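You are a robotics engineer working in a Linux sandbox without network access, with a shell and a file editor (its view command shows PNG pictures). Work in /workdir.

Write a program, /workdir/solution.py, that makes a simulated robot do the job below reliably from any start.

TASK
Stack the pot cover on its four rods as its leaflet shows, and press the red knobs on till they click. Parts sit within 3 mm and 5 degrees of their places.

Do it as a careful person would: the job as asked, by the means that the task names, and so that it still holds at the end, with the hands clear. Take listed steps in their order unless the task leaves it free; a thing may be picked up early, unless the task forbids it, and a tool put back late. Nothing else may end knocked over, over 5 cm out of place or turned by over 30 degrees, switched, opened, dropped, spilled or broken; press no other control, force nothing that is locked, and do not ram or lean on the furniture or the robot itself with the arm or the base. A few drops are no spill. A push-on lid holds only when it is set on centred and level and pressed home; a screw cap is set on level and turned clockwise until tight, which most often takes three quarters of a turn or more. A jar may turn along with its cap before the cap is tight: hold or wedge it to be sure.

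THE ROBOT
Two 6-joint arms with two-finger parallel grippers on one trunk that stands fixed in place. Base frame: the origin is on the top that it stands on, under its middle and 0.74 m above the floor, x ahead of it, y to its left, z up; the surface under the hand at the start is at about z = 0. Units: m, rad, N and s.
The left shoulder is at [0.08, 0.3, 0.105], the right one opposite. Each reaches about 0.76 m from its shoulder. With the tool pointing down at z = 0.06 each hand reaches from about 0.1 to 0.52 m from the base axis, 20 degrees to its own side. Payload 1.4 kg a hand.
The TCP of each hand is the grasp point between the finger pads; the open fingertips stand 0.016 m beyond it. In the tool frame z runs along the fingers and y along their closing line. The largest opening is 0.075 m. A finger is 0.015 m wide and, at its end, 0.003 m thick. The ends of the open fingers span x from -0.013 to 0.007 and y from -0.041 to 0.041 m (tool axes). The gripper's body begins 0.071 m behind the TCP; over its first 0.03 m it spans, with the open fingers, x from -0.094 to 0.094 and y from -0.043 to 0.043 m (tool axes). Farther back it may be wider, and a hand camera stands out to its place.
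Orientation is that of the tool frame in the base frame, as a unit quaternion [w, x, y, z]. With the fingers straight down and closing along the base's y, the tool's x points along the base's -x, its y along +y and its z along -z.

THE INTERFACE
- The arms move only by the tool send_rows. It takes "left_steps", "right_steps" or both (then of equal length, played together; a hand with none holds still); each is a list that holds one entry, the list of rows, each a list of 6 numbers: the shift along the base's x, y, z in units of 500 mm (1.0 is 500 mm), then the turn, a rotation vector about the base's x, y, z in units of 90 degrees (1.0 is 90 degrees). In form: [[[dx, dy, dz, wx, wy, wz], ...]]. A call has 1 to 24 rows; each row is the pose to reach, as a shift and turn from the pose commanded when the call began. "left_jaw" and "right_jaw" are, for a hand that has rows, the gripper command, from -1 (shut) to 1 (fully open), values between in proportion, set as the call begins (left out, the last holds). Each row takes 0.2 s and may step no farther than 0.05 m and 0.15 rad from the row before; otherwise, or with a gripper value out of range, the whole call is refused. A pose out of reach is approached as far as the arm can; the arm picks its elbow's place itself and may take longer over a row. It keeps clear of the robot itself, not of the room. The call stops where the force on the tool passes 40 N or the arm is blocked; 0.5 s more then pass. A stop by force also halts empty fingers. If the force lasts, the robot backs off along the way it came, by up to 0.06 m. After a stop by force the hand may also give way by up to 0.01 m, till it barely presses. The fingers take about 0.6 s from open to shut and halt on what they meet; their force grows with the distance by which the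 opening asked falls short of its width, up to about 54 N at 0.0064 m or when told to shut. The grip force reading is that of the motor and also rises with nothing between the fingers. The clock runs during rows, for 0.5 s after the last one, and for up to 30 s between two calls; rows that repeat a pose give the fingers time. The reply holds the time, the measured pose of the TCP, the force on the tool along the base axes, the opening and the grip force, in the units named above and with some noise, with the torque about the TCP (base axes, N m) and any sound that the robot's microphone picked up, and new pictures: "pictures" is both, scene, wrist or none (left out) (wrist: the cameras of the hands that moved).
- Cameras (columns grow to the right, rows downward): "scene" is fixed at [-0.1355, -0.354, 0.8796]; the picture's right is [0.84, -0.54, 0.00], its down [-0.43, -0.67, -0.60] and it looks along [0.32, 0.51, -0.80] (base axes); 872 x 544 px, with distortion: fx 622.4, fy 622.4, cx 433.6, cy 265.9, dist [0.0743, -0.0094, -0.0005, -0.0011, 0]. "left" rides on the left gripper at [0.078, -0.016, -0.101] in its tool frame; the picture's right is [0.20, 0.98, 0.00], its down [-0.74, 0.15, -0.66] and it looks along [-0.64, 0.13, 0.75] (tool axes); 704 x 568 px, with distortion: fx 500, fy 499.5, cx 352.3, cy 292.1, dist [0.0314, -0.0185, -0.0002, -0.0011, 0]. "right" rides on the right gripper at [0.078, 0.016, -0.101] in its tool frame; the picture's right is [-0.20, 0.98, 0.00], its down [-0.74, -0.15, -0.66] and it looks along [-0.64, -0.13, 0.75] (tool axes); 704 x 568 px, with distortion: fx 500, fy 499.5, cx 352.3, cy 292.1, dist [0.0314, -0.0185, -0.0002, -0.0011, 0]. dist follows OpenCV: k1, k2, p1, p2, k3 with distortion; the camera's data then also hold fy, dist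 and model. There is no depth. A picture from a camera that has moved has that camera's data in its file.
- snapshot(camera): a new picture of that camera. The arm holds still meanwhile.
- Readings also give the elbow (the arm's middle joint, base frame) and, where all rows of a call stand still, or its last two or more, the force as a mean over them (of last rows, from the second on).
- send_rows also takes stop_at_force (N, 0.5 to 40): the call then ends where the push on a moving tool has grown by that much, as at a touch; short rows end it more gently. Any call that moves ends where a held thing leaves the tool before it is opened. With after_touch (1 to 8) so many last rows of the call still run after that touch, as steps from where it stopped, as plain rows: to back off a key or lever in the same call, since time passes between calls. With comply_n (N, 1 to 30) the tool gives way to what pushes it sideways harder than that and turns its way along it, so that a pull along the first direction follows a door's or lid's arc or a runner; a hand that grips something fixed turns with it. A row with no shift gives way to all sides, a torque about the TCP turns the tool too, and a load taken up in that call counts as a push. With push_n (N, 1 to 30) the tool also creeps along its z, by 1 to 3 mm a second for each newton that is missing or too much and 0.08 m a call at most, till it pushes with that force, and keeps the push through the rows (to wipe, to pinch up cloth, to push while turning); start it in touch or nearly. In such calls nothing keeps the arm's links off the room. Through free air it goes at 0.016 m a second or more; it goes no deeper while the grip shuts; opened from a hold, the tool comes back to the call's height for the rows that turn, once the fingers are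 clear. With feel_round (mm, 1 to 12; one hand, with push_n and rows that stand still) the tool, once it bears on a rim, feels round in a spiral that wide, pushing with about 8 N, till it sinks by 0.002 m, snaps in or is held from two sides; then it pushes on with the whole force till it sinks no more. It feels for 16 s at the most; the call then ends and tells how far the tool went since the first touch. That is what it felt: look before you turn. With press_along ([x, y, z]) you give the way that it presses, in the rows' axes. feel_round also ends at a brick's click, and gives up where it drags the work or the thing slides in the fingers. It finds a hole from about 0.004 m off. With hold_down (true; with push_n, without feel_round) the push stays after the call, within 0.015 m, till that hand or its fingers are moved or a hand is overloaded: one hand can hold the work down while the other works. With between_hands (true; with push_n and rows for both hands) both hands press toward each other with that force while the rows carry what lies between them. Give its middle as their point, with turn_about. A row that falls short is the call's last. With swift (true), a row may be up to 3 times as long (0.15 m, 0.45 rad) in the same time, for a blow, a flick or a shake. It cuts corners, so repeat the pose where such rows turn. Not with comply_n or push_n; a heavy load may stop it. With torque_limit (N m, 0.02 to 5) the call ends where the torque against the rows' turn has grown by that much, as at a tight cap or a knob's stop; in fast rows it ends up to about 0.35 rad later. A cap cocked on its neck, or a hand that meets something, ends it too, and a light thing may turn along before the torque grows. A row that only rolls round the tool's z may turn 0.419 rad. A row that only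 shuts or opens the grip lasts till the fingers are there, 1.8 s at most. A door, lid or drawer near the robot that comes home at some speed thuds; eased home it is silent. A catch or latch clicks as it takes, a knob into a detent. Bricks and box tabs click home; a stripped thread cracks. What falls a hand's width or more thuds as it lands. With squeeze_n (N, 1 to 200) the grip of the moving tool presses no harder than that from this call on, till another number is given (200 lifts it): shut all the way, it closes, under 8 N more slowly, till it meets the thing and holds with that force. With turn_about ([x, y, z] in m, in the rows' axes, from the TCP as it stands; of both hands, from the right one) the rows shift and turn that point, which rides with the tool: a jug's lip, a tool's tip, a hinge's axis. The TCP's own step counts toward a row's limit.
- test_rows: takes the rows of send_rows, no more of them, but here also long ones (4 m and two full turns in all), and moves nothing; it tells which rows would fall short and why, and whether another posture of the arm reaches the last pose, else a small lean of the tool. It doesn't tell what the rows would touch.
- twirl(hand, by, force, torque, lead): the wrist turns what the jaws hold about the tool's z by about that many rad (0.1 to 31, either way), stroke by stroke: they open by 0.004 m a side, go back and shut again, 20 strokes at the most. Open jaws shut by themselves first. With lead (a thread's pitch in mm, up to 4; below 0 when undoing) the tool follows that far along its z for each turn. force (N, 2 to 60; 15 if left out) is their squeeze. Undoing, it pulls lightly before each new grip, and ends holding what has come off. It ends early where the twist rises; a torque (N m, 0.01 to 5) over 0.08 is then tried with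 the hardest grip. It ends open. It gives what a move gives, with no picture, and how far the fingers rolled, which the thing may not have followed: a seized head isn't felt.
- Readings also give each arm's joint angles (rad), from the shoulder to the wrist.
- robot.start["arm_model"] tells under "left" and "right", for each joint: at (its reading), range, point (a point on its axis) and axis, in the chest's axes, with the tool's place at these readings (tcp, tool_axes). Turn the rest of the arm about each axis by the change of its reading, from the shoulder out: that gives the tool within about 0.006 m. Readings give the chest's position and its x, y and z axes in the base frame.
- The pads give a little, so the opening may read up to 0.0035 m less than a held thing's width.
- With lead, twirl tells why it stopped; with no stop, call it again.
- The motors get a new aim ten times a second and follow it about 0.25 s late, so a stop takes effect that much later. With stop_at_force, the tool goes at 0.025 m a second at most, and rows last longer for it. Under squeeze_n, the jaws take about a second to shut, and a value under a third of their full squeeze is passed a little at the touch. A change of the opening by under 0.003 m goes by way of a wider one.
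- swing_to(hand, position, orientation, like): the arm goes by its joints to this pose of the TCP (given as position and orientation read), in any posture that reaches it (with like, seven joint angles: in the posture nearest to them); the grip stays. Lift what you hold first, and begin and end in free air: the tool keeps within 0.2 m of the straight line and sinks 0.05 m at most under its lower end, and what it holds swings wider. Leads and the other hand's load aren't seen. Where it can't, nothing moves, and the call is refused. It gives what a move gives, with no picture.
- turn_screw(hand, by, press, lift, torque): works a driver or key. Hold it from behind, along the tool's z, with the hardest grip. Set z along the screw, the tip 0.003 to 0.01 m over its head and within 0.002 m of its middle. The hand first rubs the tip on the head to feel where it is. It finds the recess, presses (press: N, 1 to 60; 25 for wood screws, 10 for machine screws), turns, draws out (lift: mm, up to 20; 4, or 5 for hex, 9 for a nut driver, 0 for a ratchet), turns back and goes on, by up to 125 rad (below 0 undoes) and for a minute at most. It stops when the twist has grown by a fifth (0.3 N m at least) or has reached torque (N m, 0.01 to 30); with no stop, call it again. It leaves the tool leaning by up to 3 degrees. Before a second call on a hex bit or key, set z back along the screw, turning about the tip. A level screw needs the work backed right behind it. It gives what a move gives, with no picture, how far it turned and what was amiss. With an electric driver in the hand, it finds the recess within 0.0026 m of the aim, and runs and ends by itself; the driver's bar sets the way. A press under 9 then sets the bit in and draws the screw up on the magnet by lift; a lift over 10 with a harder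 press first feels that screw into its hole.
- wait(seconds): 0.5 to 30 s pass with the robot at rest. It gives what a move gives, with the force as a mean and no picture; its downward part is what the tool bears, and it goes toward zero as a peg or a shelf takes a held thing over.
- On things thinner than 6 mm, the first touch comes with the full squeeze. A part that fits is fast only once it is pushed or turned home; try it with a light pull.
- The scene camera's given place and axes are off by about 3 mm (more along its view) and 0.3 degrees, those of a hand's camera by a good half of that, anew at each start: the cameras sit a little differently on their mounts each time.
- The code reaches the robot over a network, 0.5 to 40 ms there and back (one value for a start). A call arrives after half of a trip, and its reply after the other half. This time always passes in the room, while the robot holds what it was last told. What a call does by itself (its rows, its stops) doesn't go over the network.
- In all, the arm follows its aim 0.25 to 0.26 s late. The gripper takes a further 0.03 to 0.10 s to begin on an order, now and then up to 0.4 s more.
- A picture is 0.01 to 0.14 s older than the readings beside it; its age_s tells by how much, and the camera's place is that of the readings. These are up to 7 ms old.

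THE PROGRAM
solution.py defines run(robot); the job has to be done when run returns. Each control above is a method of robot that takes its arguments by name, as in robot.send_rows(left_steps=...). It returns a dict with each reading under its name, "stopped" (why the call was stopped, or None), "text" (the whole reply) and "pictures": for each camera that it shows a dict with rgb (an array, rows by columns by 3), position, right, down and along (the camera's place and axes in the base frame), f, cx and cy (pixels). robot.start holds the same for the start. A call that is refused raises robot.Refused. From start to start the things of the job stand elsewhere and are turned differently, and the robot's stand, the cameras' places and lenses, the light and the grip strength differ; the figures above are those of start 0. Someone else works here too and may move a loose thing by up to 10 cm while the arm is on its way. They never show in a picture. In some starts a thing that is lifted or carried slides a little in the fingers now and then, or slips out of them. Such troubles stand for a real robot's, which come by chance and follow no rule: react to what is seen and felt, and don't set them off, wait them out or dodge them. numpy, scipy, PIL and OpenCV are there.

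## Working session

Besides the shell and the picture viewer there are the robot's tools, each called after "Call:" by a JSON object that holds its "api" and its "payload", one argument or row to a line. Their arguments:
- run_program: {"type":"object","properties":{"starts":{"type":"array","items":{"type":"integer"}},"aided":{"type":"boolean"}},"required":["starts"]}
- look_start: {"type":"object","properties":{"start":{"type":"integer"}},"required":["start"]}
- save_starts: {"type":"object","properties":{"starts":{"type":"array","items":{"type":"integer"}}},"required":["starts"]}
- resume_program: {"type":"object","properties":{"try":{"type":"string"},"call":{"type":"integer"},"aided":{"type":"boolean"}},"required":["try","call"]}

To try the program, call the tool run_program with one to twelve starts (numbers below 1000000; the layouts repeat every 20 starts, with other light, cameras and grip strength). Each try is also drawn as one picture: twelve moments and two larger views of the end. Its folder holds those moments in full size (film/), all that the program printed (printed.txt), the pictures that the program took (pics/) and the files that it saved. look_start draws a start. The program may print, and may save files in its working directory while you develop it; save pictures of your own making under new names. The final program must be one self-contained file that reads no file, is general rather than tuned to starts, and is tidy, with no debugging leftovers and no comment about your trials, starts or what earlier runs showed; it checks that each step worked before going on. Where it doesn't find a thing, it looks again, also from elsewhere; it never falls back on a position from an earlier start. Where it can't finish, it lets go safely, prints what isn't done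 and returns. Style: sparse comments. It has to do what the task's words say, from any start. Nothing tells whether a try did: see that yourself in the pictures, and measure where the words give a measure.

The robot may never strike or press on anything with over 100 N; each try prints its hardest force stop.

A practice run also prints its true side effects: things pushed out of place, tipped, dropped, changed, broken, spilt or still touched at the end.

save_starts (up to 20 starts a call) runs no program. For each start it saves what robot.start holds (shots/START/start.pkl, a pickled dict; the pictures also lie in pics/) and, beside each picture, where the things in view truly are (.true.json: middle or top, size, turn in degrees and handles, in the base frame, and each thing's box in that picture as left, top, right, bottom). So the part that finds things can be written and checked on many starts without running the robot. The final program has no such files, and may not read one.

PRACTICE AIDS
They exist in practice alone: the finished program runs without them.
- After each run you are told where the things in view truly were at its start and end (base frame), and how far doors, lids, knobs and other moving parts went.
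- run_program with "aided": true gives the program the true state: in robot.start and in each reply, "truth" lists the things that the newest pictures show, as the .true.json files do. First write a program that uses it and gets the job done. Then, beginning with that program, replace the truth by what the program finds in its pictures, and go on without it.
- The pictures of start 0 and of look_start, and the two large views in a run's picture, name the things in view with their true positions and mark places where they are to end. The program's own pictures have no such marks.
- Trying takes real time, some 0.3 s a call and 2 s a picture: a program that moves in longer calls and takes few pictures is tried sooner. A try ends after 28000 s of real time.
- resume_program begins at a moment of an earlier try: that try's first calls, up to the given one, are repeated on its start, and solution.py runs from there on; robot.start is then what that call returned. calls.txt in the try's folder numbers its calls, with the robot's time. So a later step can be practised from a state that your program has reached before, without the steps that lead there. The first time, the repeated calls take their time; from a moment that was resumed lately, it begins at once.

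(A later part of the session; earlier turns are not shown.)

```bash
cd /workdir; cat src/50_world.py src/70_plan.py
```

```text
# ---------------------------------------------------------------- the robot's shape and the room

def slab(x0, y0, z0, x1, y1, z1):
    """Corners of the solid between a rectangle at z0 and another at z1."""
    return np.array([[(x0, x1)[k][i], (y0, y1)[k][j], (z0, z1)[k]]
                     for i, j, k in itertools.product((0, 1), repeat=3)], float)


# Sections through a finger: z, x from, x to, thickness.
FINGER = ((0.016, -0.004, 0.004, 0.003), (0.005, -0.0125, 0.005, 0.005), (-0.02, -0.032, 0.005, 0.0095),
          (-0.044, -0.060, 0.006, 0.018), (-0.057, -0.094, 0.006, 0.026), (-0.071, -0.094, 0.006, 0.026))


def hand_solids(opening, side):
    """The fingers, the body, the camera's stalk and the camera, in the tool frame."""
    w, y = opening / 2, -0.016 * side
    finger = [slab(a[1:3], (w, w + a[3]), a[0], b[1:3], (w, w + b[3]), b[0]) for a, b in zip(FINGER, FINGER[1:])]
    rest = [Box.spanning([-0.088, -0.044, -0.095], [0.0, 0.044, -0.065]),
            Box.spanning([-0.02, y / 2 - 0.012, -0.125], [0.075, y / 2 + 0.012, -0.106]),
            Box.spanning([0.068, y - 0.016, -0.126], [0.103, y + 0.016, -0.092])]
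    return np.array([part * [1, s, 1] for part in finger for s in (1, -1)] + [box.corners() for box in rest])


def skin(solids, spacing):
    """Points over the faces of the solids."""
    points = []
    for a, b, c, d in np.asarray(solids)[:, FACES].reshape(-1, 4, 3):
        u, v = (np.linspace(0, 1, int(max(np.linalg.norm(e), np.linalg.norm(f)) / spacing) + 2)
                for e, f in ((b - a, c - d), (d - a, c - b)))
        u, v = u[:, None, None], v[None, :, None]
        points.append(((a + u * (b - a)) * (1 - v) + (d + u * (c - d)) * v).reshape(-1, 3))
    return np.unique(np.vstack(points).round(5), axis=0)


@functools.cache
def hand_skin(opening, side):
    return skin(hand_solids(opening, side), 0.013)


def beam(a, b, radius):
    along = unit(b - a)
    across = unit(np.cross(along, Z) + 1e-6 * Y)
    pose = shift((a + b) / 2)
    pose[:3, :3] = np.c_[along, across, np.cross(along, across)]
    return Box(pose, [np.linalg.norm(b - a) / 2 + radius, radius, radius])


def distance_to_segment(points, a, b):
    d = (b - a)[..., None, :]
    offset = points - a[..., None, :]
    t = np.clip(np.sum(offset * d, -1) / np.sum(d * d, -1), 0, 1)
    return np.linalg.norm(offset - t[..., None] * d, axis=-1)


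def clearance(points, radii, boxes, cap=0.04):
    """For each set of points, the least distance to the table top and the boxes."""
    points = points.astype(np.float32)
    room = np.minimum((points[..., 2] - radii).min(-1), cap)
    low, high = points.min(1) - np.max(radii), points.max(1) + np.max(radii)
    for box in boxes:
        corners = box.corners()
        near = np.maximum(corners.min(0) - high, low - corners.max(0)).max(1) < room
        if near.any():
            room[near] = np.minimum(room[near], (box.distance(points[near]) - radii).min(-1))
    return room


class World:
    """What is known of the room: the fixtures, the loose parts and the parts in place."""

    MAST = [Box.spanning([-0.3, -0.055, 0], [0.055, 0.055, 0.12]),
            Box.spanning([-0.3, -0.04, 0], [0.03, 0.04, 1.0])]

    def __init__(self):
        self.floor = None
        self.loose = []
        self.stacked = []

    def board(self):
        return Box.spanning([*BOARD_MIDDLE - BOARD_HALF, -0.1], [*BOARD_MIDDLE + BOARD_HALF, BOARD_TOP], self.floor)

    def leaflet(self):
        foot = self.floor @ shift([BOARD_MIDDLE[0] + BOARD_HALF[0] + 0.004, 0, 0]) @ about(Y, 25 * DEG)
        return Box.spanning([0, -0.29, -0.02], [0.1, 0.29, 0.30], foot)

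    def walls(self):
        return [Box.spanning([-1, TABLE_HALF, 0], [1, 1, 1], self.floor),
                Box.spanning([TABLE_END, -1, 0], [1, 1, 1], self.floor)]

    def cover(self):
        return [Box(self.floor @ box.pose, box.half) for box in [FLOOR_BOX] + ROD_BOXES]

    def parts(self, without=()):
        return [part.box() for part in self.loose + self.stacked if part not in without]

    def obstacles(self, without=()):
        if self.floor is None:
            return self.MAST
        return self.MAST + self.walls() + [self.board(), self.leaflet()] + self.cover() + self.parts(without)

    def screens(self, without=()):
        return [box.corners() for box in self.cover() + self.parts(without) + self.MAST[:1] + [self.leaflet()]]

    def ground(self, points):
        local = (points[..., :2] - self.floor[:2, 3]) @ self.floor[:2, :2]
        return np.maximum(BOARD_TOP * (np.abs(local - BOARD_MIDDLE) < BOARD_HALF).all(-1),
                          FLOOR_TOP * (np.abs(local) < FLOOR_HALF).all(-1))

    def open_to_parts(self, xy):
        """False off the table and behind the leaflet's foot, where its drawings would pass for parts."""
        local = (xy - self.floor[:2, 3]) @ self.floor[:2, :2]
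        behind = local[..., 0] > BOARD_MIDDLE[0] + BOARD_HALF[0] + 0.015
        return ~behind & (xy[..., 0] > -0.05) & (np.abs(local[..., 1]) < TABLE_HALF)

    def likely(self, xy):
        """From 0 to 1, how likely places are to have a part: those on and round the board are."""
        off_board = self.board().distance(np.concatenate([xy, 0 * xy[..., :1]], -1))
        return np.exp(-np.maximum(off_board - 0.08, 0) / 0.04) * self.open_to_parts(xy)

    def free_seats(self, kind):
        """Where parts of a kind are still to go. The floor's grooves run along its y."""
        layer = LAYERS.index(kind)
        bottom = FLOOR_TOP + 2 * layer * SLAT_HALF[2]
        if kind == 'red':
            poses = [shift([*corner * ROD_SPAN, bottom + KNOB_HALF]) for corner in CORNERS]
        else:
            poses = [about(Z, (layer + 1) * np.pi / 2) @ shift([0, side * ROD_SPAN, bottom + SLAT_HALF[2]])
                     for side in (-1, 1)]
        return [Part(kind, pose) for pose in self.floor @ np.array(poses)
                if all(apart(pose, part.pose) > 0.01 for part in self.stacked)]
# ---------------------------------------------------------------- choosing grips

APPROACH = 0.045
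HOVER = 0.005
STAND_OFF = 0.018
OPENINGS = (0.054, 0.039)
RELEASE = 0.040


class Grips:
    """The ways to hold a kind of part: tool poses in the part's frame, and their costs."""

    def __init__(self, is_knob):
        if is_knob:
            leans = np.arange(-120, 121, 10) * DEG
            self.lean, rise = np.array(list(itertools.product(leans, (0, 0.003, 0.0115)))).T
            pinch, pad = -0.004 * Z, np.array([-0.002, 0, 0.0095]) + rise[:, None] * Z
            self.cost = 1.5 * np.minimum((self.lean - 10 * DEG) ** 2, 1) + (rise / 0.005) ** 2
            self.seats = (np.abs(self.lean - 10 * DEG) < 45 * DEG) & (rise < 0.005)
            self.spins = about(Z, np.arange(0, 360, 15) * DEG)
        else:
            leans = np.array([-20, -10, 0, 8, 14, 19, 24, 31, 40]) * DEG
            offsets = (0, -0.015, 0.015, -0.04, 0.04)
            self.lean, offset, rise = np.array(list(itertools.product(leans, offsets, (0, 0.009)))).T
            pinch, pad = np.c_[offset, 0 * offset, rise], np.array([-0.004, 0, 0.005])
            self.cost = 2 * (self.lean - 19 * DEG) ** 2 + 40 * np.abs(offset) + 35 * rise
            self.seats = np.abs(offset) < 0.02
            self.spins = about(Z, [0, np.pi])
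        self.poses = shift(pinch) @ about(Y, -self.lean) @ DOWN @ shift(-pad)


GRIPS = {is_knob: Grips(is_knob) for is_knob in (False, True)}


@dataclasses.dataclass
class Move:
    """Take the part with the tool at a pose, where it lies in the hand so, and bring it to the goal."""
    cost: float
    arm: Arm
    part: Part
    in_hand: np.ndarray
    tool: np.ndarray = None
    opening: float = None
    goal: np.ndarray = None
    seat: Part = None


def raised(tool, height):
    """The tool moved up in the plane of its fingers."""
    y = tool[..., :3, 1]
    return shift(height * unit(Z - y * y[..., 2:])) @ tool


def way_up(tool):
    return [raised(tool, height) for height in (0, 0.012, 0.028, APPROACH)]


def way_off_rods(goal, half_height, tilt):
    """Poses of a part from its seat to the stand-off over the rods. It may tilt as it leaves their tips."""
    tips = ROD_TOP + half_height - goal[..., 2:3, 3]
    foot = shift(-half_height * Z)
    low = [shift(share * np.maximum(tips - 0.02, 0) * Z) @ goal for share in (0, 0.3, 1)]
    return low + [shift((tips + height) * Z) @ goal @ foot @ about(X, share * tilt) @ inv(foot)
                  for height, share in ((HOVER, 0.65), (STAND_OFF, 1))]


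def reach_cost(arm, stages, passes=1, spare=1):
    """Cost of the postures at the first and last tool poses; infinite out of reach."""
    cost = 0
    for tools in (stages[0], stages[-1]):
        q, slack = arm.calibration.solve(tools, passes)
        usable = (slack > 0.01 + 0.04 * spare) & (tools[..., 2, 2] < -0.35)
        cost = cost + np.where(usable, 2.5 * np.maximum(0.25 - slack, 0) + 0.3 * q[..., 4] ** 2
                               + 0.3 * np.maximum(q[..., 1] - 0.3, 0), np.inf)
    return cost


def access_cost(arm, stages, opening, without=(), spare=1):
    """As reach_cost, but also infinite where the arm would touch something at one of the stages."""
    cost = reach_cost(arm, stages, spare=spare)
    for k, tools in enumerate(stages):
        live = np.isfinite(cost)
        if live.any():
            q, slack = arm.calibration.solve(tools[live])
            room = arm.room(q, opening, without=without, cap=0.013)
            tight = 25 * (0.013 - room) if k else 150 * (np.maximum(0.004 - room, 0) + arm.crowding(tools[live]))
            cost[live] += np.where((room > 0.004 * spare - 0.003) & (slack > 0.02 * spare), tight, np.inf)
    return cost


def grip_frames(part, as_ball):
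    """Frames in which to apply the grips, the part's pose in each once it is squeezed, and their costs."""
    spins = GRIPS[part.is_knob].spins
    frame, holes_up = face_up(part)
    if as_ball:
        leans = about(X, np.linspace(-0.48, 0.48, 9))
        frames = (shift(frame[:3, 3] + 0.002 * Z) @ spins[:, None] @ leans).reshape(-1, 4, 4)
        return frames, inv(frames) @ frame, 3 * np.abs(frames[:, 2, 1])
    if part.is_knob:
        frames = frame @ about(Z, np.arctan2(frame[2, 1], frame[2, 0])) @ spins
        cost = 3 * np.abs(frames[:, 2, 1])
    else:
        roll = np.arctan2(frame[2, 1], frame[2, 2])
        rolls = np.array([0, -0.5, -1]) * roll if abs(roll) > 0.1 else np.array([0, -0.2, 0.2])
        frames = ((frame @ about(X, rolls))[:, None] @ spins).reshape(-1, 4, 4)
        cost = 4 * np.abs(rolls).repeat(2)
    return frames, about(X, np.full(len(frames), 0 if holes_up else np.pi / 2)), cost


def pick_options(arm, part, as_ball=False):
    """For each grip, the best move that takes the part by it, with no goal yet. A knob may be taken as a ball."""
    grips = GRIPS[part.is_knob].poses
    frames, squeezed, extra = grip_frames(part, as_ball)
    tools, openings = frames[:, None] @ grips, (0.039, 0.033) if as_ball else OPENINGS
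    cost = np.array([access_cost(arm, way_up(tools), opening, [part]) + extra[:, None] + 0.4 * k
                     for k, opening in enumerate(openings)])
    for name, tool in part.failures:
        if name == arm.name:
            cost += 3 * np.exp(-np.sum(gap(tool, tools)[..., 3:] ** 2, -1) / 0.3)
    wide, which = np.divmod(cost.reshape(-1, len(grips)).argmin(0), len(frames))
    return [Move(cost[w, f, g], arm, part, inv(grips[g]) @ squeezed[f], tools[f, g], openings[w])
            for g, (w, f) in enumerate(zip(wide, which))]


def threading_cost(arm, seat, goals, grips, spare=1):
    """The least cost of bringing a part down on the rods by these grips, and its tilt at their tips."""
    tilts = np.array([0] if seat.is_knob else [0, -0.08, 0.08, -0.16, 0.16])
    cost = np.array([access_cost(arm, [pose @ grips for pose in way_off_rods(goals, seat.half[2], tilt)],
                                 RELEASE, spare=spare) + 3 * abs(tilt) for tilt in tilts])
    return cost.min(0), tilts[cost.argmin(0)]


def seat_options(arm, seats):
    """For each grip: the least cost of bringing a part to a seat, with the goal and the seat."""
    grips = GRIPS[seats[0].is_knob]
    goals = np.concatenate([seat.pose @ grips.spins for seat in seats])
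    cost = np.full((len(goals), len(grips.poses)), np.inf)
    cost[:, grips.seats] = threading_cost(arm, seats[0], goals[:, None], grips.poses[grips.seats])[0]
    if not seats[0].is_knob:
        hole = carry(inv(grips.poses @ arm.calibration.mount()), [[-ROD_SPAN, 0, SLAT_HALF[2]]])[:, 0]
        cost += 0.5 * (hole[:, 1] < -0.55 * hole[:, 2])  # The camera should see the near hole.
    best = cost.argmin(0)
    return 1.5 * (cost.min(0) + grips.cost), goals[best], [seats[k // len(grips.spins)] for k in best]


def free_spots(world, part, spare):
    """Level poses for the part that have room round them."""
    xy = np.array(list(itertools.product(np.arange(0.13, 0.5, 0.03), np.arange(-0.54, 0.55, 0.03))))
    xy = xy[world.board().distance(np.c_[xy, 0 * xy[:, 0]]) < 0.12]
    spots = shift(np.c_[xy, world.ground(xy) + part.half[2]])
    spots = (spots[:, None] @ about(Z, np.arange(0, 180, 180 if part.is_knob else 15) * DEG)).reshape(-1, 4, 4)
    axis = np.linspace(-1, 1, 9)[:, None] * (part.half[0] - part.half[1]) * X
    rim = Box(np.eye(4), [0.02 + spare] * 3 if part.is_knob else [0.045, 0.014 + spare, 0]).corners()
    level = np.ptp(world.ground(carry(spots, rim)), axis=1) == 0
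    level &= world.ground(carry(spots, 1.4 * axis)).max(1) < spots[:, 2, 3] - 0.01
    stack = Box(world.floor, [FLOOR_HALF + 0.02 * part.is_knob] * 3)
    boxes = world.MAST + [world.leaflet(), stack] + world.parts([part])
    room = np.min([box.distance(carry(spots, axis)).min(1) for box in boxes], 0)
    return spots[level & (room > 0.04 + spare)]


def resting_ways(part, righting):
    """Poses, from a spot, in which the hand may let go of the part, and their costs.

    To be righted, a slat is rolled past its tipping point, and a knob is stood up as far as the hand can tilt.
    """
    if not righting:
        angles, cost = np.zeros(1), np.zeros(1)
    elif part.is_knob:
        angles = np.array([0, -10, 10, -20, 20, -30, 30]) * DEG
        cost = 8 * angles ** 2
    else:
        angles, cost = np.array([28, 34, 146, 152, -28, -34, -146, -152]) * DEG, np.tile([0, 0.6, 0.6, 0], 2)
    spins = about(Z, np.arange(0, 360, 30 if part.is_knob else 180) * DEG)
    ways = (spins[:, None] @ about(Y if part.is_knob else X, angles)).reshape(-1, 4, 4)
    lift = -carry(ways, part.skin)[..., 2].min(1) - part.half[2]
    return shift(lift[:, None] * Z) @ ways, np.tile(cost, len(spins))


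def best_relay(world, holds, spots, righting, next_grips):
    """The best of the holds, with a goal at one of the spots. next_grips has each arm's costs of the next grip."""
    part = holds[0].part
    grips = GRIPS[part.is_knob]
    onward = []
    for arm, cost in next_grips.items():
        for g in np.argsort(cost)[:3]:
            if np.isfinite(cost[g]):
                tools = spots[:, None] @ grips.spins @ grips.poses[g]
                onward.append((arm, tools, reach_cost(arm, way_up(tools), 0).min(1) + cost[g]))
    detour = 12 + 10 * apart(spots, world.floor) * (1 if next_grips else -0.3)
    value = np.minimum.reduce([detour] + [cost for _, _, cost in onward])
    ways, way_cost = resting_ways(part, righting)
    best = None
    for hold in holds:
        arm, grip = hold.arm, inv(hold.in_hand)
        hand = carry(spots[0] @ ways @ grip, hand_solids(0.03, arm.side).reshape(-1, 3))
        above_table = hand[..., 2].min(1) > spots[0, 2, 3] - part.half[2]
        goals = spots[:, None] @ ways[above_table]
        if not goals.size:
            continue
        failed = sum(np.exp(-(apart(spots, tool) / 0.05) ** 2) for _, tool in part.failures)
        fixed = hold.cost + way_cost[above_table] + (value + apart(spots, part.pose) + 3 * failed)[:, None]
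        bound = fixed + reach_cost(arm, way_up(goals @ grip), 0)
        order = np.argsort(bound, axis=None)[:min(np.isfinite(bound).sum(), 1500)]
        for batch in np.array_split(order, len(order) // 60 + 1):
            index = np.unravel_index(batch, bound.shape)
            if not len(batch) or (best and bound[index][0] > best.cost - 0.3):
                break
            total = fixed[index] + access_cost(arm, way_up(goals[index] @ grip), 0.033, [part])
            for k in np.argsort(total)[:4]:
                if total[k] < (best.cost if best else np.inf):
                    s = index[0][k]
                    if not any(np.isfinite(access_cost(a, way_up(t[s]), OPENINGS[0], [part])).any()
                               for a, t, _ in onward):
                        total[k] += detour[s] - value[s]
                    if not best or total[k] < best.cost:
                        best = dataclasses.replace(hold, cost=total[k], goal=goals[index][k])
    return best


def relay(world, holds, seatings, upright):
    """The best of the holds, with a goal on the table from which the part can be taken on toward a seat."""
    part, arm = holds[0].part, holds[0].arm
    spots = free_spots(world, part, 0.0 if upright else 0.015)
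    spots = spots[apart(spots, part.pose) > (0.04 if upright else -1)]
    if not len(spots):
        return None
    move = best_relay(world, holds, spots, not upright, {a: cost for a, (cost, _, _) in seatings.items()})
    if move is None and part.is_knob and not upright:
        # The knob is laid down again where it can be gripped from its dome's side, and so be stood up.
        lying = (spots[::2, None] @ about(Z, np.arange(0, 360, 30) * DEG) @ about(Y, np.pi / 2)).reshape(-1, 4, 4)
        cost = np.where(np.abs(GRIPS[True].lean + 50 * DEG) < 0.01, GRIPS[True].cost, np.inf)
        move = best_relay(world, holds, lying, False, {arm: cost, arm.other: cost})
    return move


def plan_relay(world, picks, seatings):
    """As relay, from each arm's options to pick a part: the best grip for each lean."""
    part = picks[0][0].part
    grips = GRIPS[part.is_knob]
    upright = part.tilt() < 0.6
    holds = []
    for options in picks:
        cost = np.array([move.cost for move in options]) + 0.6 * grips.cost
        chosen = [g for lean in np.unique(grips.lean)
                  for g in np.argsort(np.where(grips.lean == lean, cost, np.inf))[:2]]
        chosen = sorted({g for g in chosen if np.isfinite(cost[g])}, key=lambda g: cost[g])
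        holds += [dataclasses.replace(options[g], cost=cost[g]) for g in chosen[:8 if upright else 30]]
    return relay(world, sorted(holds, key=lambda move: move.cost), seatings, upright) if holds else None


def plan_move(world, arms, parts, seats, busy=None):
    """The best next move for one of the parts: to a seat if possible, else to a better place."""
    seatings = {arm: seat_options(arm, seats) for arm in arms}
    if not any(np.isfinite(cost).any() for cost, _, _ in seatings.values()):
        return None
    picks = {part: [pick_options(arm, part) for arm in arms] for part in parts}
    for move in (move for part in parts for options in picks[part] for move in options):
        move.cost += 0.7 * (move.arm is not busy) - move.part.match
    moves = [dataclasses.replace(move, cost=move.cost + cost, goal=goal, seat=seat)
             for part in parts if part.tilt() < 0.6 for arm, options in zip(arms, picks[part])
             for move, cost, goal, seat in zip(options, *seatings[arm]) if np.isfinite(move.cost + cost)]
    if moves:
        return min(moves, key=lambda move: move.cost)
    relays = (plan_relay(world, picks[part], seatings)
              for part in sorted(parts, key=lambda p: len(p.failures) - p.match))
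    awkward = (plan_relay(world, [pick_options(arm, part, as_ball=True) for arm in arms], seatings)
               for part in parts if part.is_knob)
    return next(filter(None, itertools.chain(relays, awkward)), None)


def plan_rescue(world, arms, kind):
    """A move that fetches a later part from a place where the growing stack would shut it in."""
    for part in world.loose:
        below = LAYERS[LAYERS.index(kind):LAYERS.index(part.kind)]
        if not below or len(part.failures) > 1 or world.cover()[0].distance(part.pose[:3, 3]) > 0.058:
            continue
        stacked = world.stacked
        world.stacked = stacked + [seat for layer in below for seat in world.free_seats(layer)]
        later = min(move.cost + cost for arm in arms
                    for move, cost in zip(pick_options(arm, part), GRIPS[part.is_knob].cost))
        world.stacked = stacked
        if later > 4:
            seatings = {arm: seat_options(arm, world.free_seats(part.kind)) for arm in arms}
            move = plan_relay(world, [pick_options(arm, part) for arm in arms], seatings)
            trace('rescue', brief(part), later, move and move.cost)  # DBG
            if move:
                return move
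    return None


def plan_clearing(world, arms, wanted):
    """A move that takes away a loose part which lies close to one of the wanted parts or seats."""
    def distance(part):
        return min(other.box().distance(carry(part.pose, part.skin)).min() for other in wanted if other is not part)

    relays = (plan_relay(world, [pick_options(arm, part) for arm in arms], {})
              for part in sorted(world.loose, key=distance) if distance(part) < 0.03)
    return next(filter(None, relays), None)
```

```bash
cd /workdir; cat src/75_survey.py; cat dev/inject.py
```

```text
# ---------------------------------------------------------------- keeping track of the parts

SCENE_DOUBT = np.diag([0.0016] * 3 + [0.002] * 3) ** 2


class Survey:
    """Keeps the loose parts up to date and knows where a missing one may still lie."""

    def __init__(self, robot, world, arms):
        self.robot, self.world, self.arms = robot, world, arms
        self.scene_pose = None
        self.floor_moved = False
        self.refuted = []
        self.tried = []
        self.grid = Plan(0.03, (0.03, -0.69), (0.58, 0.7)).xy
        self.spots = np.insert(self.grid.reshape(-1, 2), 2, 0.03, 1)
        self.unseen = np.ones(len(self.spots))
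        self.overseen = np.zeros(len(self.spots))
        self.random = np.random.default_rng(0)

    def scene(self):
        picture = self.robot.snapshot(camera='scene')['pictures']['scene']
        return View(picture, self.scene_pose, SCENE_DOUBT, [solid for arm in self.arms for solid in arm.solids()])

    def find_cover(self):
        """Finds the floor in the scene, or else from a hand, and takes a first look at the parts."""
        world, views = self.world, [self.scene()]
        found = [find_floor(views[0])]
        for arm, heading in itertools.product(self.arms, (-0.6, 0.0)):
            if max(evidence for evidence, _ in found) < 15:
                arm.travel(np.array([arm.side * heading, -0.6, 1.3, 1.4, 0, 0]), OPEN)
                views.append(self.scene())
                found += [find_floor(views[-1]), find_floor(arm.picture())]
        evidence, floor = max(found, key=lambda f: f[0])
        trace('floor', floor[:3, 3], [round(e) for e, _ in found])  # DBG
        if evidence <= 0:
            raise Trouble('the floor of the cover was not found')
        world.floor = floor
        for arm in self.arms:
            arm.choose_rest()
            arm.park()
        views.append(self.scene())
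        world.floor = max([(evidence, floor), find_floor(views[-1])], key=lambda f: f[0])[1]
        for view in views:
            if locate_camera(view, floor, 10 * view.cov):
                self.scene_pose = view.pose
        self.unseen = world.likely(self.spots[:, :2])
        for view in views:
            balance(view, world)
            self.take_in(view, fixed=True)

    def calibrate(self, arm):
        """Looks at the floor from postures that differ as much as possible."""
        visited = []
        while len(arm.calibration.sights) < 4 and len(visited) < 9:
            q, _ = arm.viewpoints(self.world.floor[:3, 3] + 0.05 * Z, (0.26, 0.36))
            q = q[(arm.chain.pose(q)[:, 2, 3] > 0.14) & (np.abs(q[:, 5]) < 1.7)]
            novelty = [np.linalg.norm((q - v) * [2, 2, 2, 1.5, 1.5, 0.7], axis=1) for v in visited]
            k = arm.first_clear(q, 0.2 * arm.effort(q) - np.min(novelty or [0], 0))
            if k is None:
                break
            visited.append(q[k])
            arm.travel(q[k], OPEN)
            self.take_in(arm.look())

    def known(self, kind):
        return [part for part in self.world.loose if part.kind == kind]

    def missing(self, kind):
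        """How many parts of a kind should be lying about."""
        return len(self.world.free_seats(kind)) - sum(arm.held.kind == kind for arm in self.arms if arm.held)

    def lacks(self, kind):
        return len(self.known(kind)) < self.missing(kind)

    def suspect(self, point, radius=0.12):
        self.unseen += np.exp(-0.5 * np.sum((self.spots - point)[:, :2] ** 2, 1) / radius ** 2)

    def forget(self, part):
        trace('  forget', brief(part))  # DBG
        self.world.loose.remove(part)
        self.suspect(part.pose[:3, 3])

    def take_in(self, view, fixed=False):
        """Updates the loose parts by a view from a hand or the fixed camera, and gives those that it showed."""
        world, shown, added = self.world, [], []
        for found in find_parts(view, world, filter(self.missing, LAYERS)):
            same = [part for part in self.known(found.kind) if part not in shown
                    and part.box().distance(found.pose[:3, 3]) < 0.008 / min(part.sharpness, found.sharpness, 1)]
            part = min(same, key=lambda p: apart(p.pose, found.pose), default=None)
            trace('    found', brief(found), 'new' if part is None else mm(found.pose[:3, 3] - part.pose[:3, 3]))  # DBG
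            if part is None:
                refuted = sum(p.kind == found.kind and apart(p.pose, found.pose) < 0.01 for p in self.refuted)
                if refuted > found.certain + (found.sharpness > 1):
                    continue
                part = found
                world.loose.append(part)
                added.append(part)
            elif found.sharpness > 0.7 * part.sharpness:
                part.pose, part.match, part.sharpness = found.pose, found.match, found.sharpness
            part.certain |= found.certain
            shown.append(part)
        for part in list(world.loose):
            share, colour = part.colour_share(view, world.screens([part]))
            if part not in shown and share > 0.7 and colour < 0.15:
                self.forget(part)
        for kind in LAYERS:
            def trust(part):
                moved = [apart(part.pose, new.pose) for new in added if new.kind == kind and part not in shown]
                return part.certain, min(moved + [0.13]), part.match + 0.1 * min(part.sharpness, 2)

            for part in sorted(self.known(kind), key=trust, reverse=True)[self.missing(kind):]:
                self.forget(part)
        for hint in view.glimpses:
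            known = any(box.distance(hint.pose[:3, 3]) < 0.03 for box in world.parts())
            if not known and self.lacks(hint.kind):
                self.suspect(hint.pose[:3, 3], 0.04)
        if fixed:
            self.overseen = 1.7 * self.coverage(view)
        else:
            self.unseen *= 1 - self.coverage(view)
        for kind in filter(self.lacks, ('yellow', 'blue', 'red')):
            self.unseen += 0.3 * self.unexplained(view, kind)
        return [part for part in shown if part in world.loose]

    def coverage(self, view):
        """For each spot, the chance that the view reveals a part there."""
        pixels = view.focal[0] / np.linalg.norm(self.spots - view.eye, axis=1) / 1000
        covered = view.shows(self.spots, self.world.screens(), 0.012) & view.frames(self.spots, 35 * pixels[:, None])
        around = ndimage.gaussian_filter(1.0 * covered.reshape(self.grid.shape[:2]), 1).ravel()
        return covered * np.minimum(0.6 * pixels, 0.9) * np.minimum(1.2 * around, 1)

    def unexplained(self, view, kind):
        """The spots that show a kind's colour though nothing known is there."""
        uv = view.project(self.spots)
        bare = view.frames(self.spots) & ~hidden_by(self.world.screens(), view.eye, view.at_height(uv, 0), 0.01)
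        return bare & self.world.open_to_parts(self.spots[:, :2]) & (likeness(sample(view.colours, uv), kind) > 0.9)

    def overview(self):
        for arm in self.arms:
            arm.park()
        view = self.scene()
        balance(view, self.world)
        keep_view(view, self.world, 'scene')  # DBG
        self.take_in(view, fixed=True)

    def view_cost(self, arm, cameras, target):
        """Counts against camera poses with something in the way, and those near one already tried."""
        robot = arm.other.at_rest() + arm.at_rest()[:1]
        screens = self.world.screens(self.world.loose) + [box.corners() for box in robot]
        tried = sum(np.exp(-(apart(cameras, camera) / 0.08) ** 2) for camera in self.tried)
        return 3 * hidden_by(screens, target, cameras[:, :3, 3], 0.008) + tried

    def search(self):
        """Looks from where a hand sees most of the places at which a missing part may lie."""
        chance = self.unseen * np.maximum(1 - self.overseen, 0.2) + 1e-9
        options = []
        for target, arm in itertools.product(self.random.choice(self.spots, 10, p=chance / chance.sum()), self.arms):
            q, cameras = arm.viewpoints(target, (0.28, 0.35, 0.42), (self.random.uniform(-0.3, 0.3), -0.3, 1))
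            cost = self.view_cost(arm, cameras, target) + 2 * cameras[:, 2, 2]
            for k in {arm.first_clear(q, cost + 3 * self.random.random(len(q))) for _ in range(4)} - {None}:
                gain = chance @ self.coverage(arm.preview(q[k], cameras[k]))
                options.append((gain / (6 + arm.effort(q[k])), arm, q[k]))
        if options:
            _, arm, q = max(options, key=lambda option: option[0])
            trace('search', arm.name, round(_ * (6 + arm.effort(q)), 1), 'of', round(chance.sum(), 1))  # DBG
            arm.travel(q, OPEN)
            self.take_in(arm.look())

    def take_stock(self):
        for _ in range(4):
            if any(map(self.lacks, LAYERS)):
                self.search()

    def find(self, kind):
        for look in [self.overview] + [self.search] * 4:
            if not self.known(kind):
                look()
        if not self.known(kind):
            self.refuted.clear()
            raise Trouble(f'no {Part(kind, None).name} was found')

    def close_view(self, arm, part, posture=None):
        """Looks between the fingers if the arm can, else from farther off and past their tips."""
        target = part.pose[:3, 3]
        near = (0.19, 0.24, 0.29) if part.is_knob else (0.24, 0.29)
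        between, past = [(0, -0.15, 1)], [(x, -0.3, 1) for x in (-0.3, 0, 0.3)]
        for distances, bearings in ((near, between), (near + (0.35, 0.42), past)):
            q, cameras = map(np.concatenate, zip(*(arm.viewpoints(target, distances, b) for b in bearings)))
            cost = 0.3 * arm.effort(q) if posture is None else np.linalg.norm(q - posture, axis=1)
            cost += self.view_cost(arm, cameras, target) + 4 * apart(cameras, part.pose)
            k = arm.first_clear(q, cost - 1.5 * arm.framing(cameras, part), 0.018)
            if k is not None:
                arm.travel(q[k], OPEN)
                return arm.look()
        if posture is None:
            raise Trouble(f'the {part.name} cannot be seen from close by')
        return self.close_view(arm.other, part)

    def inspect(self, arm, part, posture):
        """Measures a loose part from close by, in about the given posture."""
        part.sharpness = min(part.sharpness, 0.5)
        view = self.close_view(arm, part, posture)
        if part not in self.take_in(view):
            self.refuted.append(part)
            self.tried.append(view.pose)
            if part in self.world.loose:
                self.forget(part)
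            raise Trouble(f'the {part.name} is not where it was seen')

    def sight_floor(self, arm):
        """Improves an arm's calibration near its posture, and makes sure that the floor is still in its place."""
        q, _ = arm.viewpoints(self.world.floor[:3, 3] + 0.06 * Z, (0.22, 0.28), (0.25 * arm.side, -0.3, 1))
        cost = np.linalg.norm(q - arm.q, axis=1)
        for _ in range(3):
            k = arm.first_clear(q, cost)
            if k is None:
                return
            arm.travel(q[k])
            if not arm.look().floor_match < SIGHTED:
                return
            cost += 3 * (np.linalg.norm(q - q[k], axis=1) < 0.6)
        self.floor_moved = True
        raise Trouble('the floor of the cover has left its place')

    def on_rods(self, view, seat):
        """The pose of the part that the view shows on the rods over a seat, or None."""
        solids = self.world.screens(self.world.loose)
        cov = np.diag([0.001, 0.001, 0.003, 0.03, 0.03, 0.01]) ** 2
        heights = np.arange(0, ROD_TOP + seat.half[2] - seat.pose[2, 3], 0.007)
        fit = refit(view, seat, shift(heights[:, None] * Z) @ seat.pose, cov, solids)
        colour = Part(seat.kind, fit.pose).colour_share(view, solids)[1]
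        aside = np.linalg.norm(gap(seat.pose, fit.pose)[:2])
        trace('  on rods', fit.match, fit.share, colour, mm(gap(seat.pose, fit.pose)))  # DBG
        return fit.pose if fit.match > 0.42 and colour > 0.5 and aside < 0.004 else None
_thread=Job.thread
RNG=np.random.default_rng();DROPS=[]
def thread(self,move):
    arm=move.arm
    if not move.part.is_knob and RNG.random()<.6 and len(DROPS)<5:
        arm.other.park()
        poses=arm.route(arm.way_clear(arm.calibration.solve(self.way_to_seat(move)[-1])[0],arm.opening)[-1])
        near=np.flatnonzero(np.linalg.norm(poses[:,:2,3]-self.world.floor[:2,3],axis=1)<.17)
        k=(RNG.choice(near) if RNG.random()<.7 and len(near) else RNG.integers(len(poses)))+1
        for c in np.array_split(poses[:k],-(-k//24)): arm.send(c)
        DROPS.append(1);trace('INJECTED DROP',brief(Part(move.part.kind,arm.pose@arm.in_hand)))
        arm.grip(.05);arm.grip(0)
    _thread(self,move)
Job.thread=thread
```

```bash
cd /workdir; cat src/60_arm.py
```

```text
# ---------------------------------------------------------------- an arm

OPEN = 0.075
CLEAR = 0.03
SLIDE_ROOM = 0.02
LINK_RADII = (0.042, 0.040, 0.050, 0.036, 0.040, 0.032, 0.036)


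class Trouble(Exception):
    """A step did not go as it should."""


class Arm:
    def __init__(self, robot, name, world):
        self.robot, self.name, self.world = robot, name, world
        self.side = 1 if name == 'left' else -1
        self.chain = Chain(robot.start['arm_model'][name], np.array(robot.start['chest position']))
        self.calibration = Calibration(self.chain)
        self.other = None
        self.held = self.in_hand = self.as_gripped = self.hold_match = None
        self.lost = None
        self.clicked = False
        self.way_out = []
        self.q = np.zeros(6)
        self.read(robot.start)
        self.command = self.reading
        self.calibration.note_mount(inv(self.reading) @ given_pose(robot.start['pictures'][name]))
        self.outlook = View(robot.start['pictures'][name], None, None, [])
        self.rest = np.array([0, -0.35, 1.75, 1.45, 0, 0])

    def read(self, reply):
        self.time = reply['time_s']
        self.reading = self.chain.pose(self.chain.angles(reply[self.name + '_joint angles']))
        self.reading[:3, 3] = reply[self.name + '_position']
        before, self.q = self.q, self.chain.solve(self.reading)[0]
        self.calibration.note_turn(self.q[0] - before[0])
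        self.opening = reply[self.name + '_gripper_width']
        self.force = np.array(reply.get(self.name + '_mean force', reply[self.name + '_force']))  # DBG

    @property
    def pose(self):
        return self.calibration.tool(self.q)

    def bones(self, q):
        """Ends of the links, from the foot to the hand, and of the wrist's motor."""
        joints = self.chain.joints(q)
        frame = about(Z, q[..., 0]) @ about(Y, q[..., 1:4].sum(-1) - np.pi)
        shoulder, elbow, knuckle, wrist = np.moveaxis(joints, -2, 0)
        crook = elbow + 0.05 * np.cross(unit(knuckle - elbow), frame[..., :3, 1])
        palm = wrist - 0.055 * (frame @ about(X, q[..., 4]))[..., :3, 2]
        foot = np.broadcast_to(self.chain.base * [1, 1, 0], shoulder.shape)
        return [(foot, shoulder), (shoulder, elbow), (elbow, crook), (crook, knuckle), (knuckle, wrist),
                (wrist, palm), (wrist, wrist + 0.07 * frame[..., :3, 0])]

    def links(self, q):
        return [beam(a, b, r) for (a, b), r in zip(self.bones(q), LINK_RADII)]

    def at_rest(self):
        hand = Box.spanning([-0.1, -0.07, -0.13], [0.11, 0.07, 0.02], self.chain.pose(self.rest))
        return self.links(self.rest) + [hand]

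    def choose_rest(self):
        """Turns the resting posture as far outward as the walls allow."""
        q = np.array([[self.side * heading, *self.rest[1:]] for heading in np.linspace(0.8, 0, 5)])
        self.rest = q[self.room(q, OPEN, cap=CLEAR).argmax()]

    def solids(self):
        return [box.corners() for box in self.links(self.q)] + list(
            carry(self.pose, hand_solids(self.opening, self.side)))

    def room(self, q, opening, load=None, without=(), cap=0.04):
        """Clearance of the arm and its load at each of the joint readings, the other arm at rest."""
        local = hand_skin(round(opening, 3), self.side)
        margins = np.clip(0.1 * (FINGER[0][0] - local[:, 2]), 0, 0.005)
        if load is not None:
            local, margins = np.vstack([local, load]), np.r_[margins, np.full(len(load), SLIDE_ROOM)]
        hand = carry(self.calibration.tool(q), local)
        bones = self.bones(q)
        counts = (6, 2, 7, 2, 2, 2)
        balls = np.concatenate([np.linspace(a, b, n + 1, axis=1)[:, 1:] for (a, b), n in zip(bones[1:], counts)], 1)
        boxes = self.world.obstacles(without) + self.other.at_rest()
        own = [distance_to_segment(hand[:, ::4], *bone).min(1) - 0.055 for bone in bones[:2]]
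        return np.minimum.reduce([clearance(hand, margins, boxes, cap),
                                  clearance(balls, np.repeat(LINK_RADII[1:], counts) + 0.01, boxes, cap)] + own)

    def crowding(self, tools):
        """How far the hand intrudes on the space round the arms' feet, from which the robot may hold it back."""
        hand = carry(tools, hand_skin(OPEN, self.side)[::3])
        feet = [distance_to_segment(hand, arm.chain.base - 0.1 * Z, arm.chain.base + 0.06 * Z)
                for arm in (self, self.other)]
        return np.maximum(0.075 - np.min(feet, (0, 2)), 0)

    def load(self):
        return None if self.held is None else carry(self.in_hand, self.held.skin)

    def rows(self, poses):
        return [(gap(self.command, np.array(poses)) / ([0.5] * 3 + [np.pi / 2] * 3)).tolist()]

    def send(self, poses, opening=None, **options):
        """Plays the poses, given as the motors read them."""
        if opening is not None:
            options[self.name + '_jaw'] = float(np.clip(2 * opening / OPEN - 1, -1, 1))
        try:
            reply = self.robot.send_rows(**{self.name + '_steps': self.rows(poses)}, **options)
        except self.robot.Refused as refusal:
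            raise Trouble(f'a move was refused: {refusal}') from refusal
        self.read(reply)
        self.other.read(reply)
        self.clicked |= any(word in str(reply.get('heard')) for word in ('snap', 'click'))
        self.command = self.reading if reply['stopped'] else poses[-1]
        if self.held is not None and self.opening < 0.02:
            name, self.held, self.lost = self.held.name, None, self.pose[:3, 3]
            raise Trouble(f'the {name} has left the fingers')
        return reply

    def follow(self, poses, opening=None):
        """Plays poses through free air. If the arm does not get there, it backs off the way it came."""
        way, fault = np.array([self.command, *poses]), None
        for within in (0.005, 0.008):
            for chunk in np.array_split(poses, -(-len(poses) // 24)):
                fault = fault or self.send(chunk, opening)['stopped']
            miss = gap(way[-1], self.reading)
            if not fault and np.linalg.norm(miss[:3]) < within and np.linalg.norm(miss[3:]) < 7 * within:
                self.command = nudged(self.command, 0.15 * miss)
                return
            trace('  short', mm(miss))  # DBG
            self.command = self.reading
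            poses = self.straight(way[-1])
        reached = np.linalg.norm(gap(self.reading, way) * [1, 1, 1, 0.2, 0.2, 0.2], axis=1).argmin()
        self.send(self.straight(way[max(reached - 2, 0)]))
        raise Trouble(f'the {self.name} arm {fault or "fell short"}')

    def spaced(self, corners, steps):
        """Joint readings along a path, in steps of one length or of one for each stretch."""
        fine = np.vstack([np.linspace(a, b, 25) for a, b in zip(corners, corners[1:])])
        poses = self.chain.pose(fine)
        d = gap(poses[:-1], poses[1:])
        lengths = np.maximum(np.linalg.norm(d[:, :3], axis=1), np.linalg.norm(d[:, 3:], axis=1) / 3)
        rows = np.r_[0, np.cumsum(lengths / np.broadcast_to(steps, len(corners) - 1).repeat(25)[1:])]
        marks = np.linspace(0, rows[-1], int(rows[-1]) + 2)[1:]
        return np.array([np.interp(marks, rows, column) for column in fine.T]).T

    def way_clear(self, q, opening):
        """Joint readings that climb from a tight place into the open."""
        way, room = [q], self.room(q[None], opening, self.load())[0]
        while room < CLEAR and len(way) < 15:
            across = about(Z, way[-1][0])[:3, 1]
            steps = np.array([[*0.012 * unit([x, y, z]), *pitch * across] for x, y, z, pitch
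                              in itertools.product((0, -1, 1), (0, -1, 1), (2, 0.4), (0, -0.04, 0.04))])
            options, slack = self.chain.solve(nudged(self.chain.pose(way[-1]), steps))
            rooms = self.room(options, opening, self.load())
            best = (rooms + 0.4 * steps[:, 2] - 0.07 * np.abs(steps[:, 3:] @ across) + np.minimum(slack, 0.04)).argmax()
            if slack[best] < 0 or rooms[best] < min(room, 0.004):
                break
            way.append(options[best])
            room = rooms[best]
        return way

    def crossing(self, start, goal, opening, detours):
        """The shortest path found that keeps clear, or the clearest one, and by how much it keeps clear."""
        ends = self.room(np.array([start, goal]), opening, self.load())
        random = np.random.default_rng(0)
        paths = [[start, goal]]
        for k in range(detours):
            spread = np.array([0.3, 0.25, 0.25, 0.3, 0.3, 0.5]) * random.uniform(0.1, 1.2)
            lift = np.array([0, -0.35, -0.15, -0.1, 0, 0]) * random.uniform(0.1, 1.5)
            vias = [start + f * (goal - start) + lift + spread * random.normal(size=6)
                    for f in ((0.5,), (0.15, 0.85), (0.0, 1.0))[k % 3]]
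            paths.append([start, *np.clip(vias, self.chain.limits[0] + 0.1, self.chain.limits[1] - 0.1), goal])
        best = (None, -np.inf)
        for path in sorted(paths, key=lambda p: np.linalg.norm(np.diff(p, axis=0), axis=1).sum()):
            q = self.spaced(path, 0.02)
            solved, slack = self.chain.solve(self.chain.pose(q))
            if np.abs(solved - q).max() > 1e-3 or (slack[2:] < 0).any():
                continue
            gone = np.arange(1, len(q) + 1)
            need = np.minimum(CLEAR, np.minimum(ends[0] + 0.003 * gone, ends[1] + 0.003 * gone[::-1])) - 0.005
            spare = (self.room(q, opening, self.load()) - need).min()
            if spare > best[1]:
                best = (path, spare)
            if spare >= 0:
                break
        return best

    def route(self, goal, opening=None):
        """Poses that lead to the joint readings, the more slowly the less room there is."""
        start = np.clip(self.chain.solve(self.command)[0], *self.chain.limits)
        opening = max(self.opening, opening or 0)
        path, spare = self.crossing(start, goal, opening, 0)
        if spare < 0:
            out, back = self.way_clear(start, opening), self.way_clear(goal, opening)
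            path, spare = self.crossing(out[-1], back[-1], opening, 120)
            if spare < -0.012:
                raise Trouble(f'no clear way for the {self.name} arm')
            path = out[:-1] + path + back[-2::-1]
        q = np.vstack([start, self.spaced(path, 0.012)])
        room = self.room(q, opening, self.load())
        if room.min() < min(room[0], room[-1], 0.006) - 0.003:
            raise Trouble(f'no clear way for the {self.name} arm')
        return self.chain.pose(self.spaced(q, np.clip(room[1:] + 0.008, 0.014, 0.042)))

    def travel(self, goal, opening=None):
        self.other.park()
        self.follow(self.route(goal, opening), opening)

    def go(self, true, opening=None):
        self.travel(self.calibration.solve(true)[0], opening)

    def go_near(self, true):
        self.travel(self.way_clear(self.calibration.solve(true)[0], self.opening)[-1])

    def park(self):
        if np.abs(self.rest - self.q).max() > 0.05:
            self.follow(self.route(self.rest))

    def straight(self, *aims, step=0.02):
        poses = []
        for start, aim in zip((self.command,) + aims, aims):
            d = gap(start, aim)
            count = int(max(np.linalg.norm(d[:3]), np.linalg.norm(d[3:]) / 3) / step) + 1
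            poses += [nudged(start, d * k / count) for k in range(1, count + 1)]
        return np.array(poses)

    def aim(self, true):
        return self.chain.pose(self.calibration.solve(true)[0])

    def glide(self, *way, step=0.02):
        self.follow(self.straight(*map(self.aim, way), step=step))

    def settle(self, true, within):
        """Leads the command on until friction lets the tool reach the pose."""
        for _ in range(4):
            miss = gap(self.reading, self.aim(true))
            trace('  settle', mm(miss))  # DBG
            if np.linalg.norm(miss[:2]) < within and np.abs(miss[2:] * [0.3, 0.04, 0.04, 0.07]).max() < within:
                return
            self.send(self.straight(nudged(self.command, miss)))

    def ease(self, way, force, tries=3):
        """Moves slowly along poses. False if a push of that force halts the tool short of the last."""
        for _ in range(tries):
            before = self.reading
            aims = [nudged(self.command, gap(self.reading, self.aim(true))) for true in way]
            reply = self.send(self.straight(*aims, step=0.01), stop_at_force=force)
            trace('  ease', mm(gap(self.pose, way[-1])), self.force)  # DBG
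            if apart(self.pose, way[-1]) < (0.002 if reply['stopped'] else 0.004):
                return True
            if apart(before, self.reading) < 0.002:
                break
        return False

    def grip(self, opening):
        self.send([self.command], opening)

    def hold(self, part, in_hand):
        self.held, self.in_hand, self.as_gripped, self.hold_match = part, in_hand, in_hand, np.inf

    def release(self, opening):
        self.held = None
        self.grip(opening)

    def withdraw(self):
        """Leaves a tight place by the way that led there."""
        way = [pose for pose in self.way_out if pose[2, 3] > self.pose[2, 3] + 0.003]
        if way:
            self.glide(*way, step=0.014)
        self.way_out = []

    def recover(self):
        for _ in range(3):
            try:
                if self.held is not None:
                    self.send([self.command])
                self.withdraw()
                return
            except Trouble as trouble:
                print(f'Trouble: {trouble}.')
        self.way_out = []

    def in_the_way(self, camera):
        """The solids of the robot and its load that a camera on this hand, at this pose, may have before it."""
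        tool = camera @ inv(self.calibration.mount())
        boxes = self.links(self.q)[:2] + ([Box(tool @ self.in_hand, self.held.half)] if self.held else [])
        return (self.other.solids() + list(carry(tool, hand_solids(self.opening, self.side)[:-2]))
                + [box.corners() for box in boxes])

    def picture(self):
        picture = self.send([self.command], pictures='wrist')['pictures'][self.name]
        given = given_pose(picture)
        self.calibration.note_mount(inv(self.reading) @ given)
        pose, cov = self.calibration.expect(given)
        return View(picture, pose, cov, self.in_the_way(pose))

    def preview(self, q, camera):
        """The outlook that the open hand's camera would have at these joint readings."""
        self.outlook.pose = camera
        self.outlook.robot = [box.corners() for box in self.other.at_rest() + self.links(q)[:2]]
        self.outlook.robot += list(carry(camera @ inv(self.calibration.mount()), hand_solids(OPEN, self.side)[:-2]))
        return self.outlook

    def framing(self, cameras, part):
        """For each pose of the camera, how much of the part's length it sees past the open fingers."""
        self.outlook.pose = self.calibration.mount()
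        self.outlook.robot = hand_solids(OPEN, self.side)[:-2]
        spine = carry(self.outlook.pose @ inv(cameras) @ part.pose, np.linspace(-X, X, 7) * part.half[0])
        return self.outlook.shows(spine.reshape(-1, 3), pad=0.005).reshape(-1, 7).mean(1)

    def look(self):
        """A view from the hand. It checks the hold and, where it shows the floor, improves the calibration."""
        view = self.picture()
        pose = view.pose  # DBG
        if self.held is not None:
            view.robot.pop()
            self.check_hold(view)
            view.robot = self.in_the_way(view.pose)
        seen = locate_camera(view, self.world.floor, view.cov, [box.corners() for box in self.world.parts()])
        if seen is not None:
            before = self.calibration.mount()
            self.calibration.learn(view.given, *seen)
            if self.held is not None:
                self.in_hand = self.calibration.mount() @ inv(before) @ self.in_hand
            view.robot, view.cov = self.in_the_way(view.pose), self.calibration.expect(view.given)[1]
        balance(view, self.world)
        trace('  look', len(Rec.now.views), self.name, seen is not None, round(view.floor_match, 2), mm(gap(pose, view.pose)))  # DBG
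        keep_view(view, self.world, self.name, self)  # DBG
        return view

    def check_hold(self, view):
        """Measures how the part lies in the fingers."""
        tool = view.pose @ inv(self.calibration.mount())
        fit = fit_held(view, self.held, tool, self.in_hand, self.hold_match)
        trace('  in hand', fit.match, fit.share, mm(gap(self.in_hand, inv(tool) @ fit.pose)))  # DBG
        if fit.match < 0.45:
            return
        self.in_hand, self.hold_match = inv(tool) @ fit.pose, max(fit.match, 0.68)
        if self.held.is_knob:
            # A knob's size tells its distance poorly, so the grip is trusted unless the knob visibly moved.
            ray = unit(gap(self.calibration.mount(), self.in_hand)[:3])
            back = gap(self.in_hand, self.as_gripped)[:3]
            doubt = max(0.001, 0.6 * np.linalg.norm(np.cross(back, ray)))
            self.in_hand = shift(ray * (back @ ray) / (1 + (doubt / 0.002) ** 2)) @ self.in_hand

    def viewpoints(self, target, distances, bearing=(0, -0.27, 1)):
        """Joint readings from which the camera sees the target past the fingers, and its poses."""
        bearing = unit(bearing)
        aside = about(unit(np.cross(bearing, Z)), angle_between(bearing, Z))
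        ways = [(slant, azimuth) for slant in range(0, 49, 12) for azimuth in range(0, 360, 30 if slant else 360)]
        rays = np.array([about(Z, a * DEG) @ about(Y, s * DEG) @ about(Z, -a * DEG) @ DOWN for s, a in ways])
        frames = (rays[:, None] @ about(Z, np.arange(0, 360, 15) * DEG)).reshape(-1, 4, 4)
        cameras = np.concatenate([shift(target) @ frames @ shift(-d * Z) @ aside for d in distances])
        q, slack = self.calibration.solve(cameras @ inv(self.calibration.mount()), 0)
        usable = (slack > 0.12) & (np.abs(q[:, 4]) < 0.9)
        return q[usable], cameras[usable]

    def effort(self, q, start=None):
        return np.abs((q - (self.q if start is None else start)) * [1.3, 1, 1, 1, 1, 0.8]).max(-1)

    def first_clear(self, q, cost, need=0.03):
        order = np.argsort(cost)
        for batch in np.array_split(order, len(order) // 30 + 1):
            if len(batch):
                clear = batch[self.room(q[batch], OPEN, self.load()) >= need]
                if len(clear):
                    return clear[0]
        return None
```

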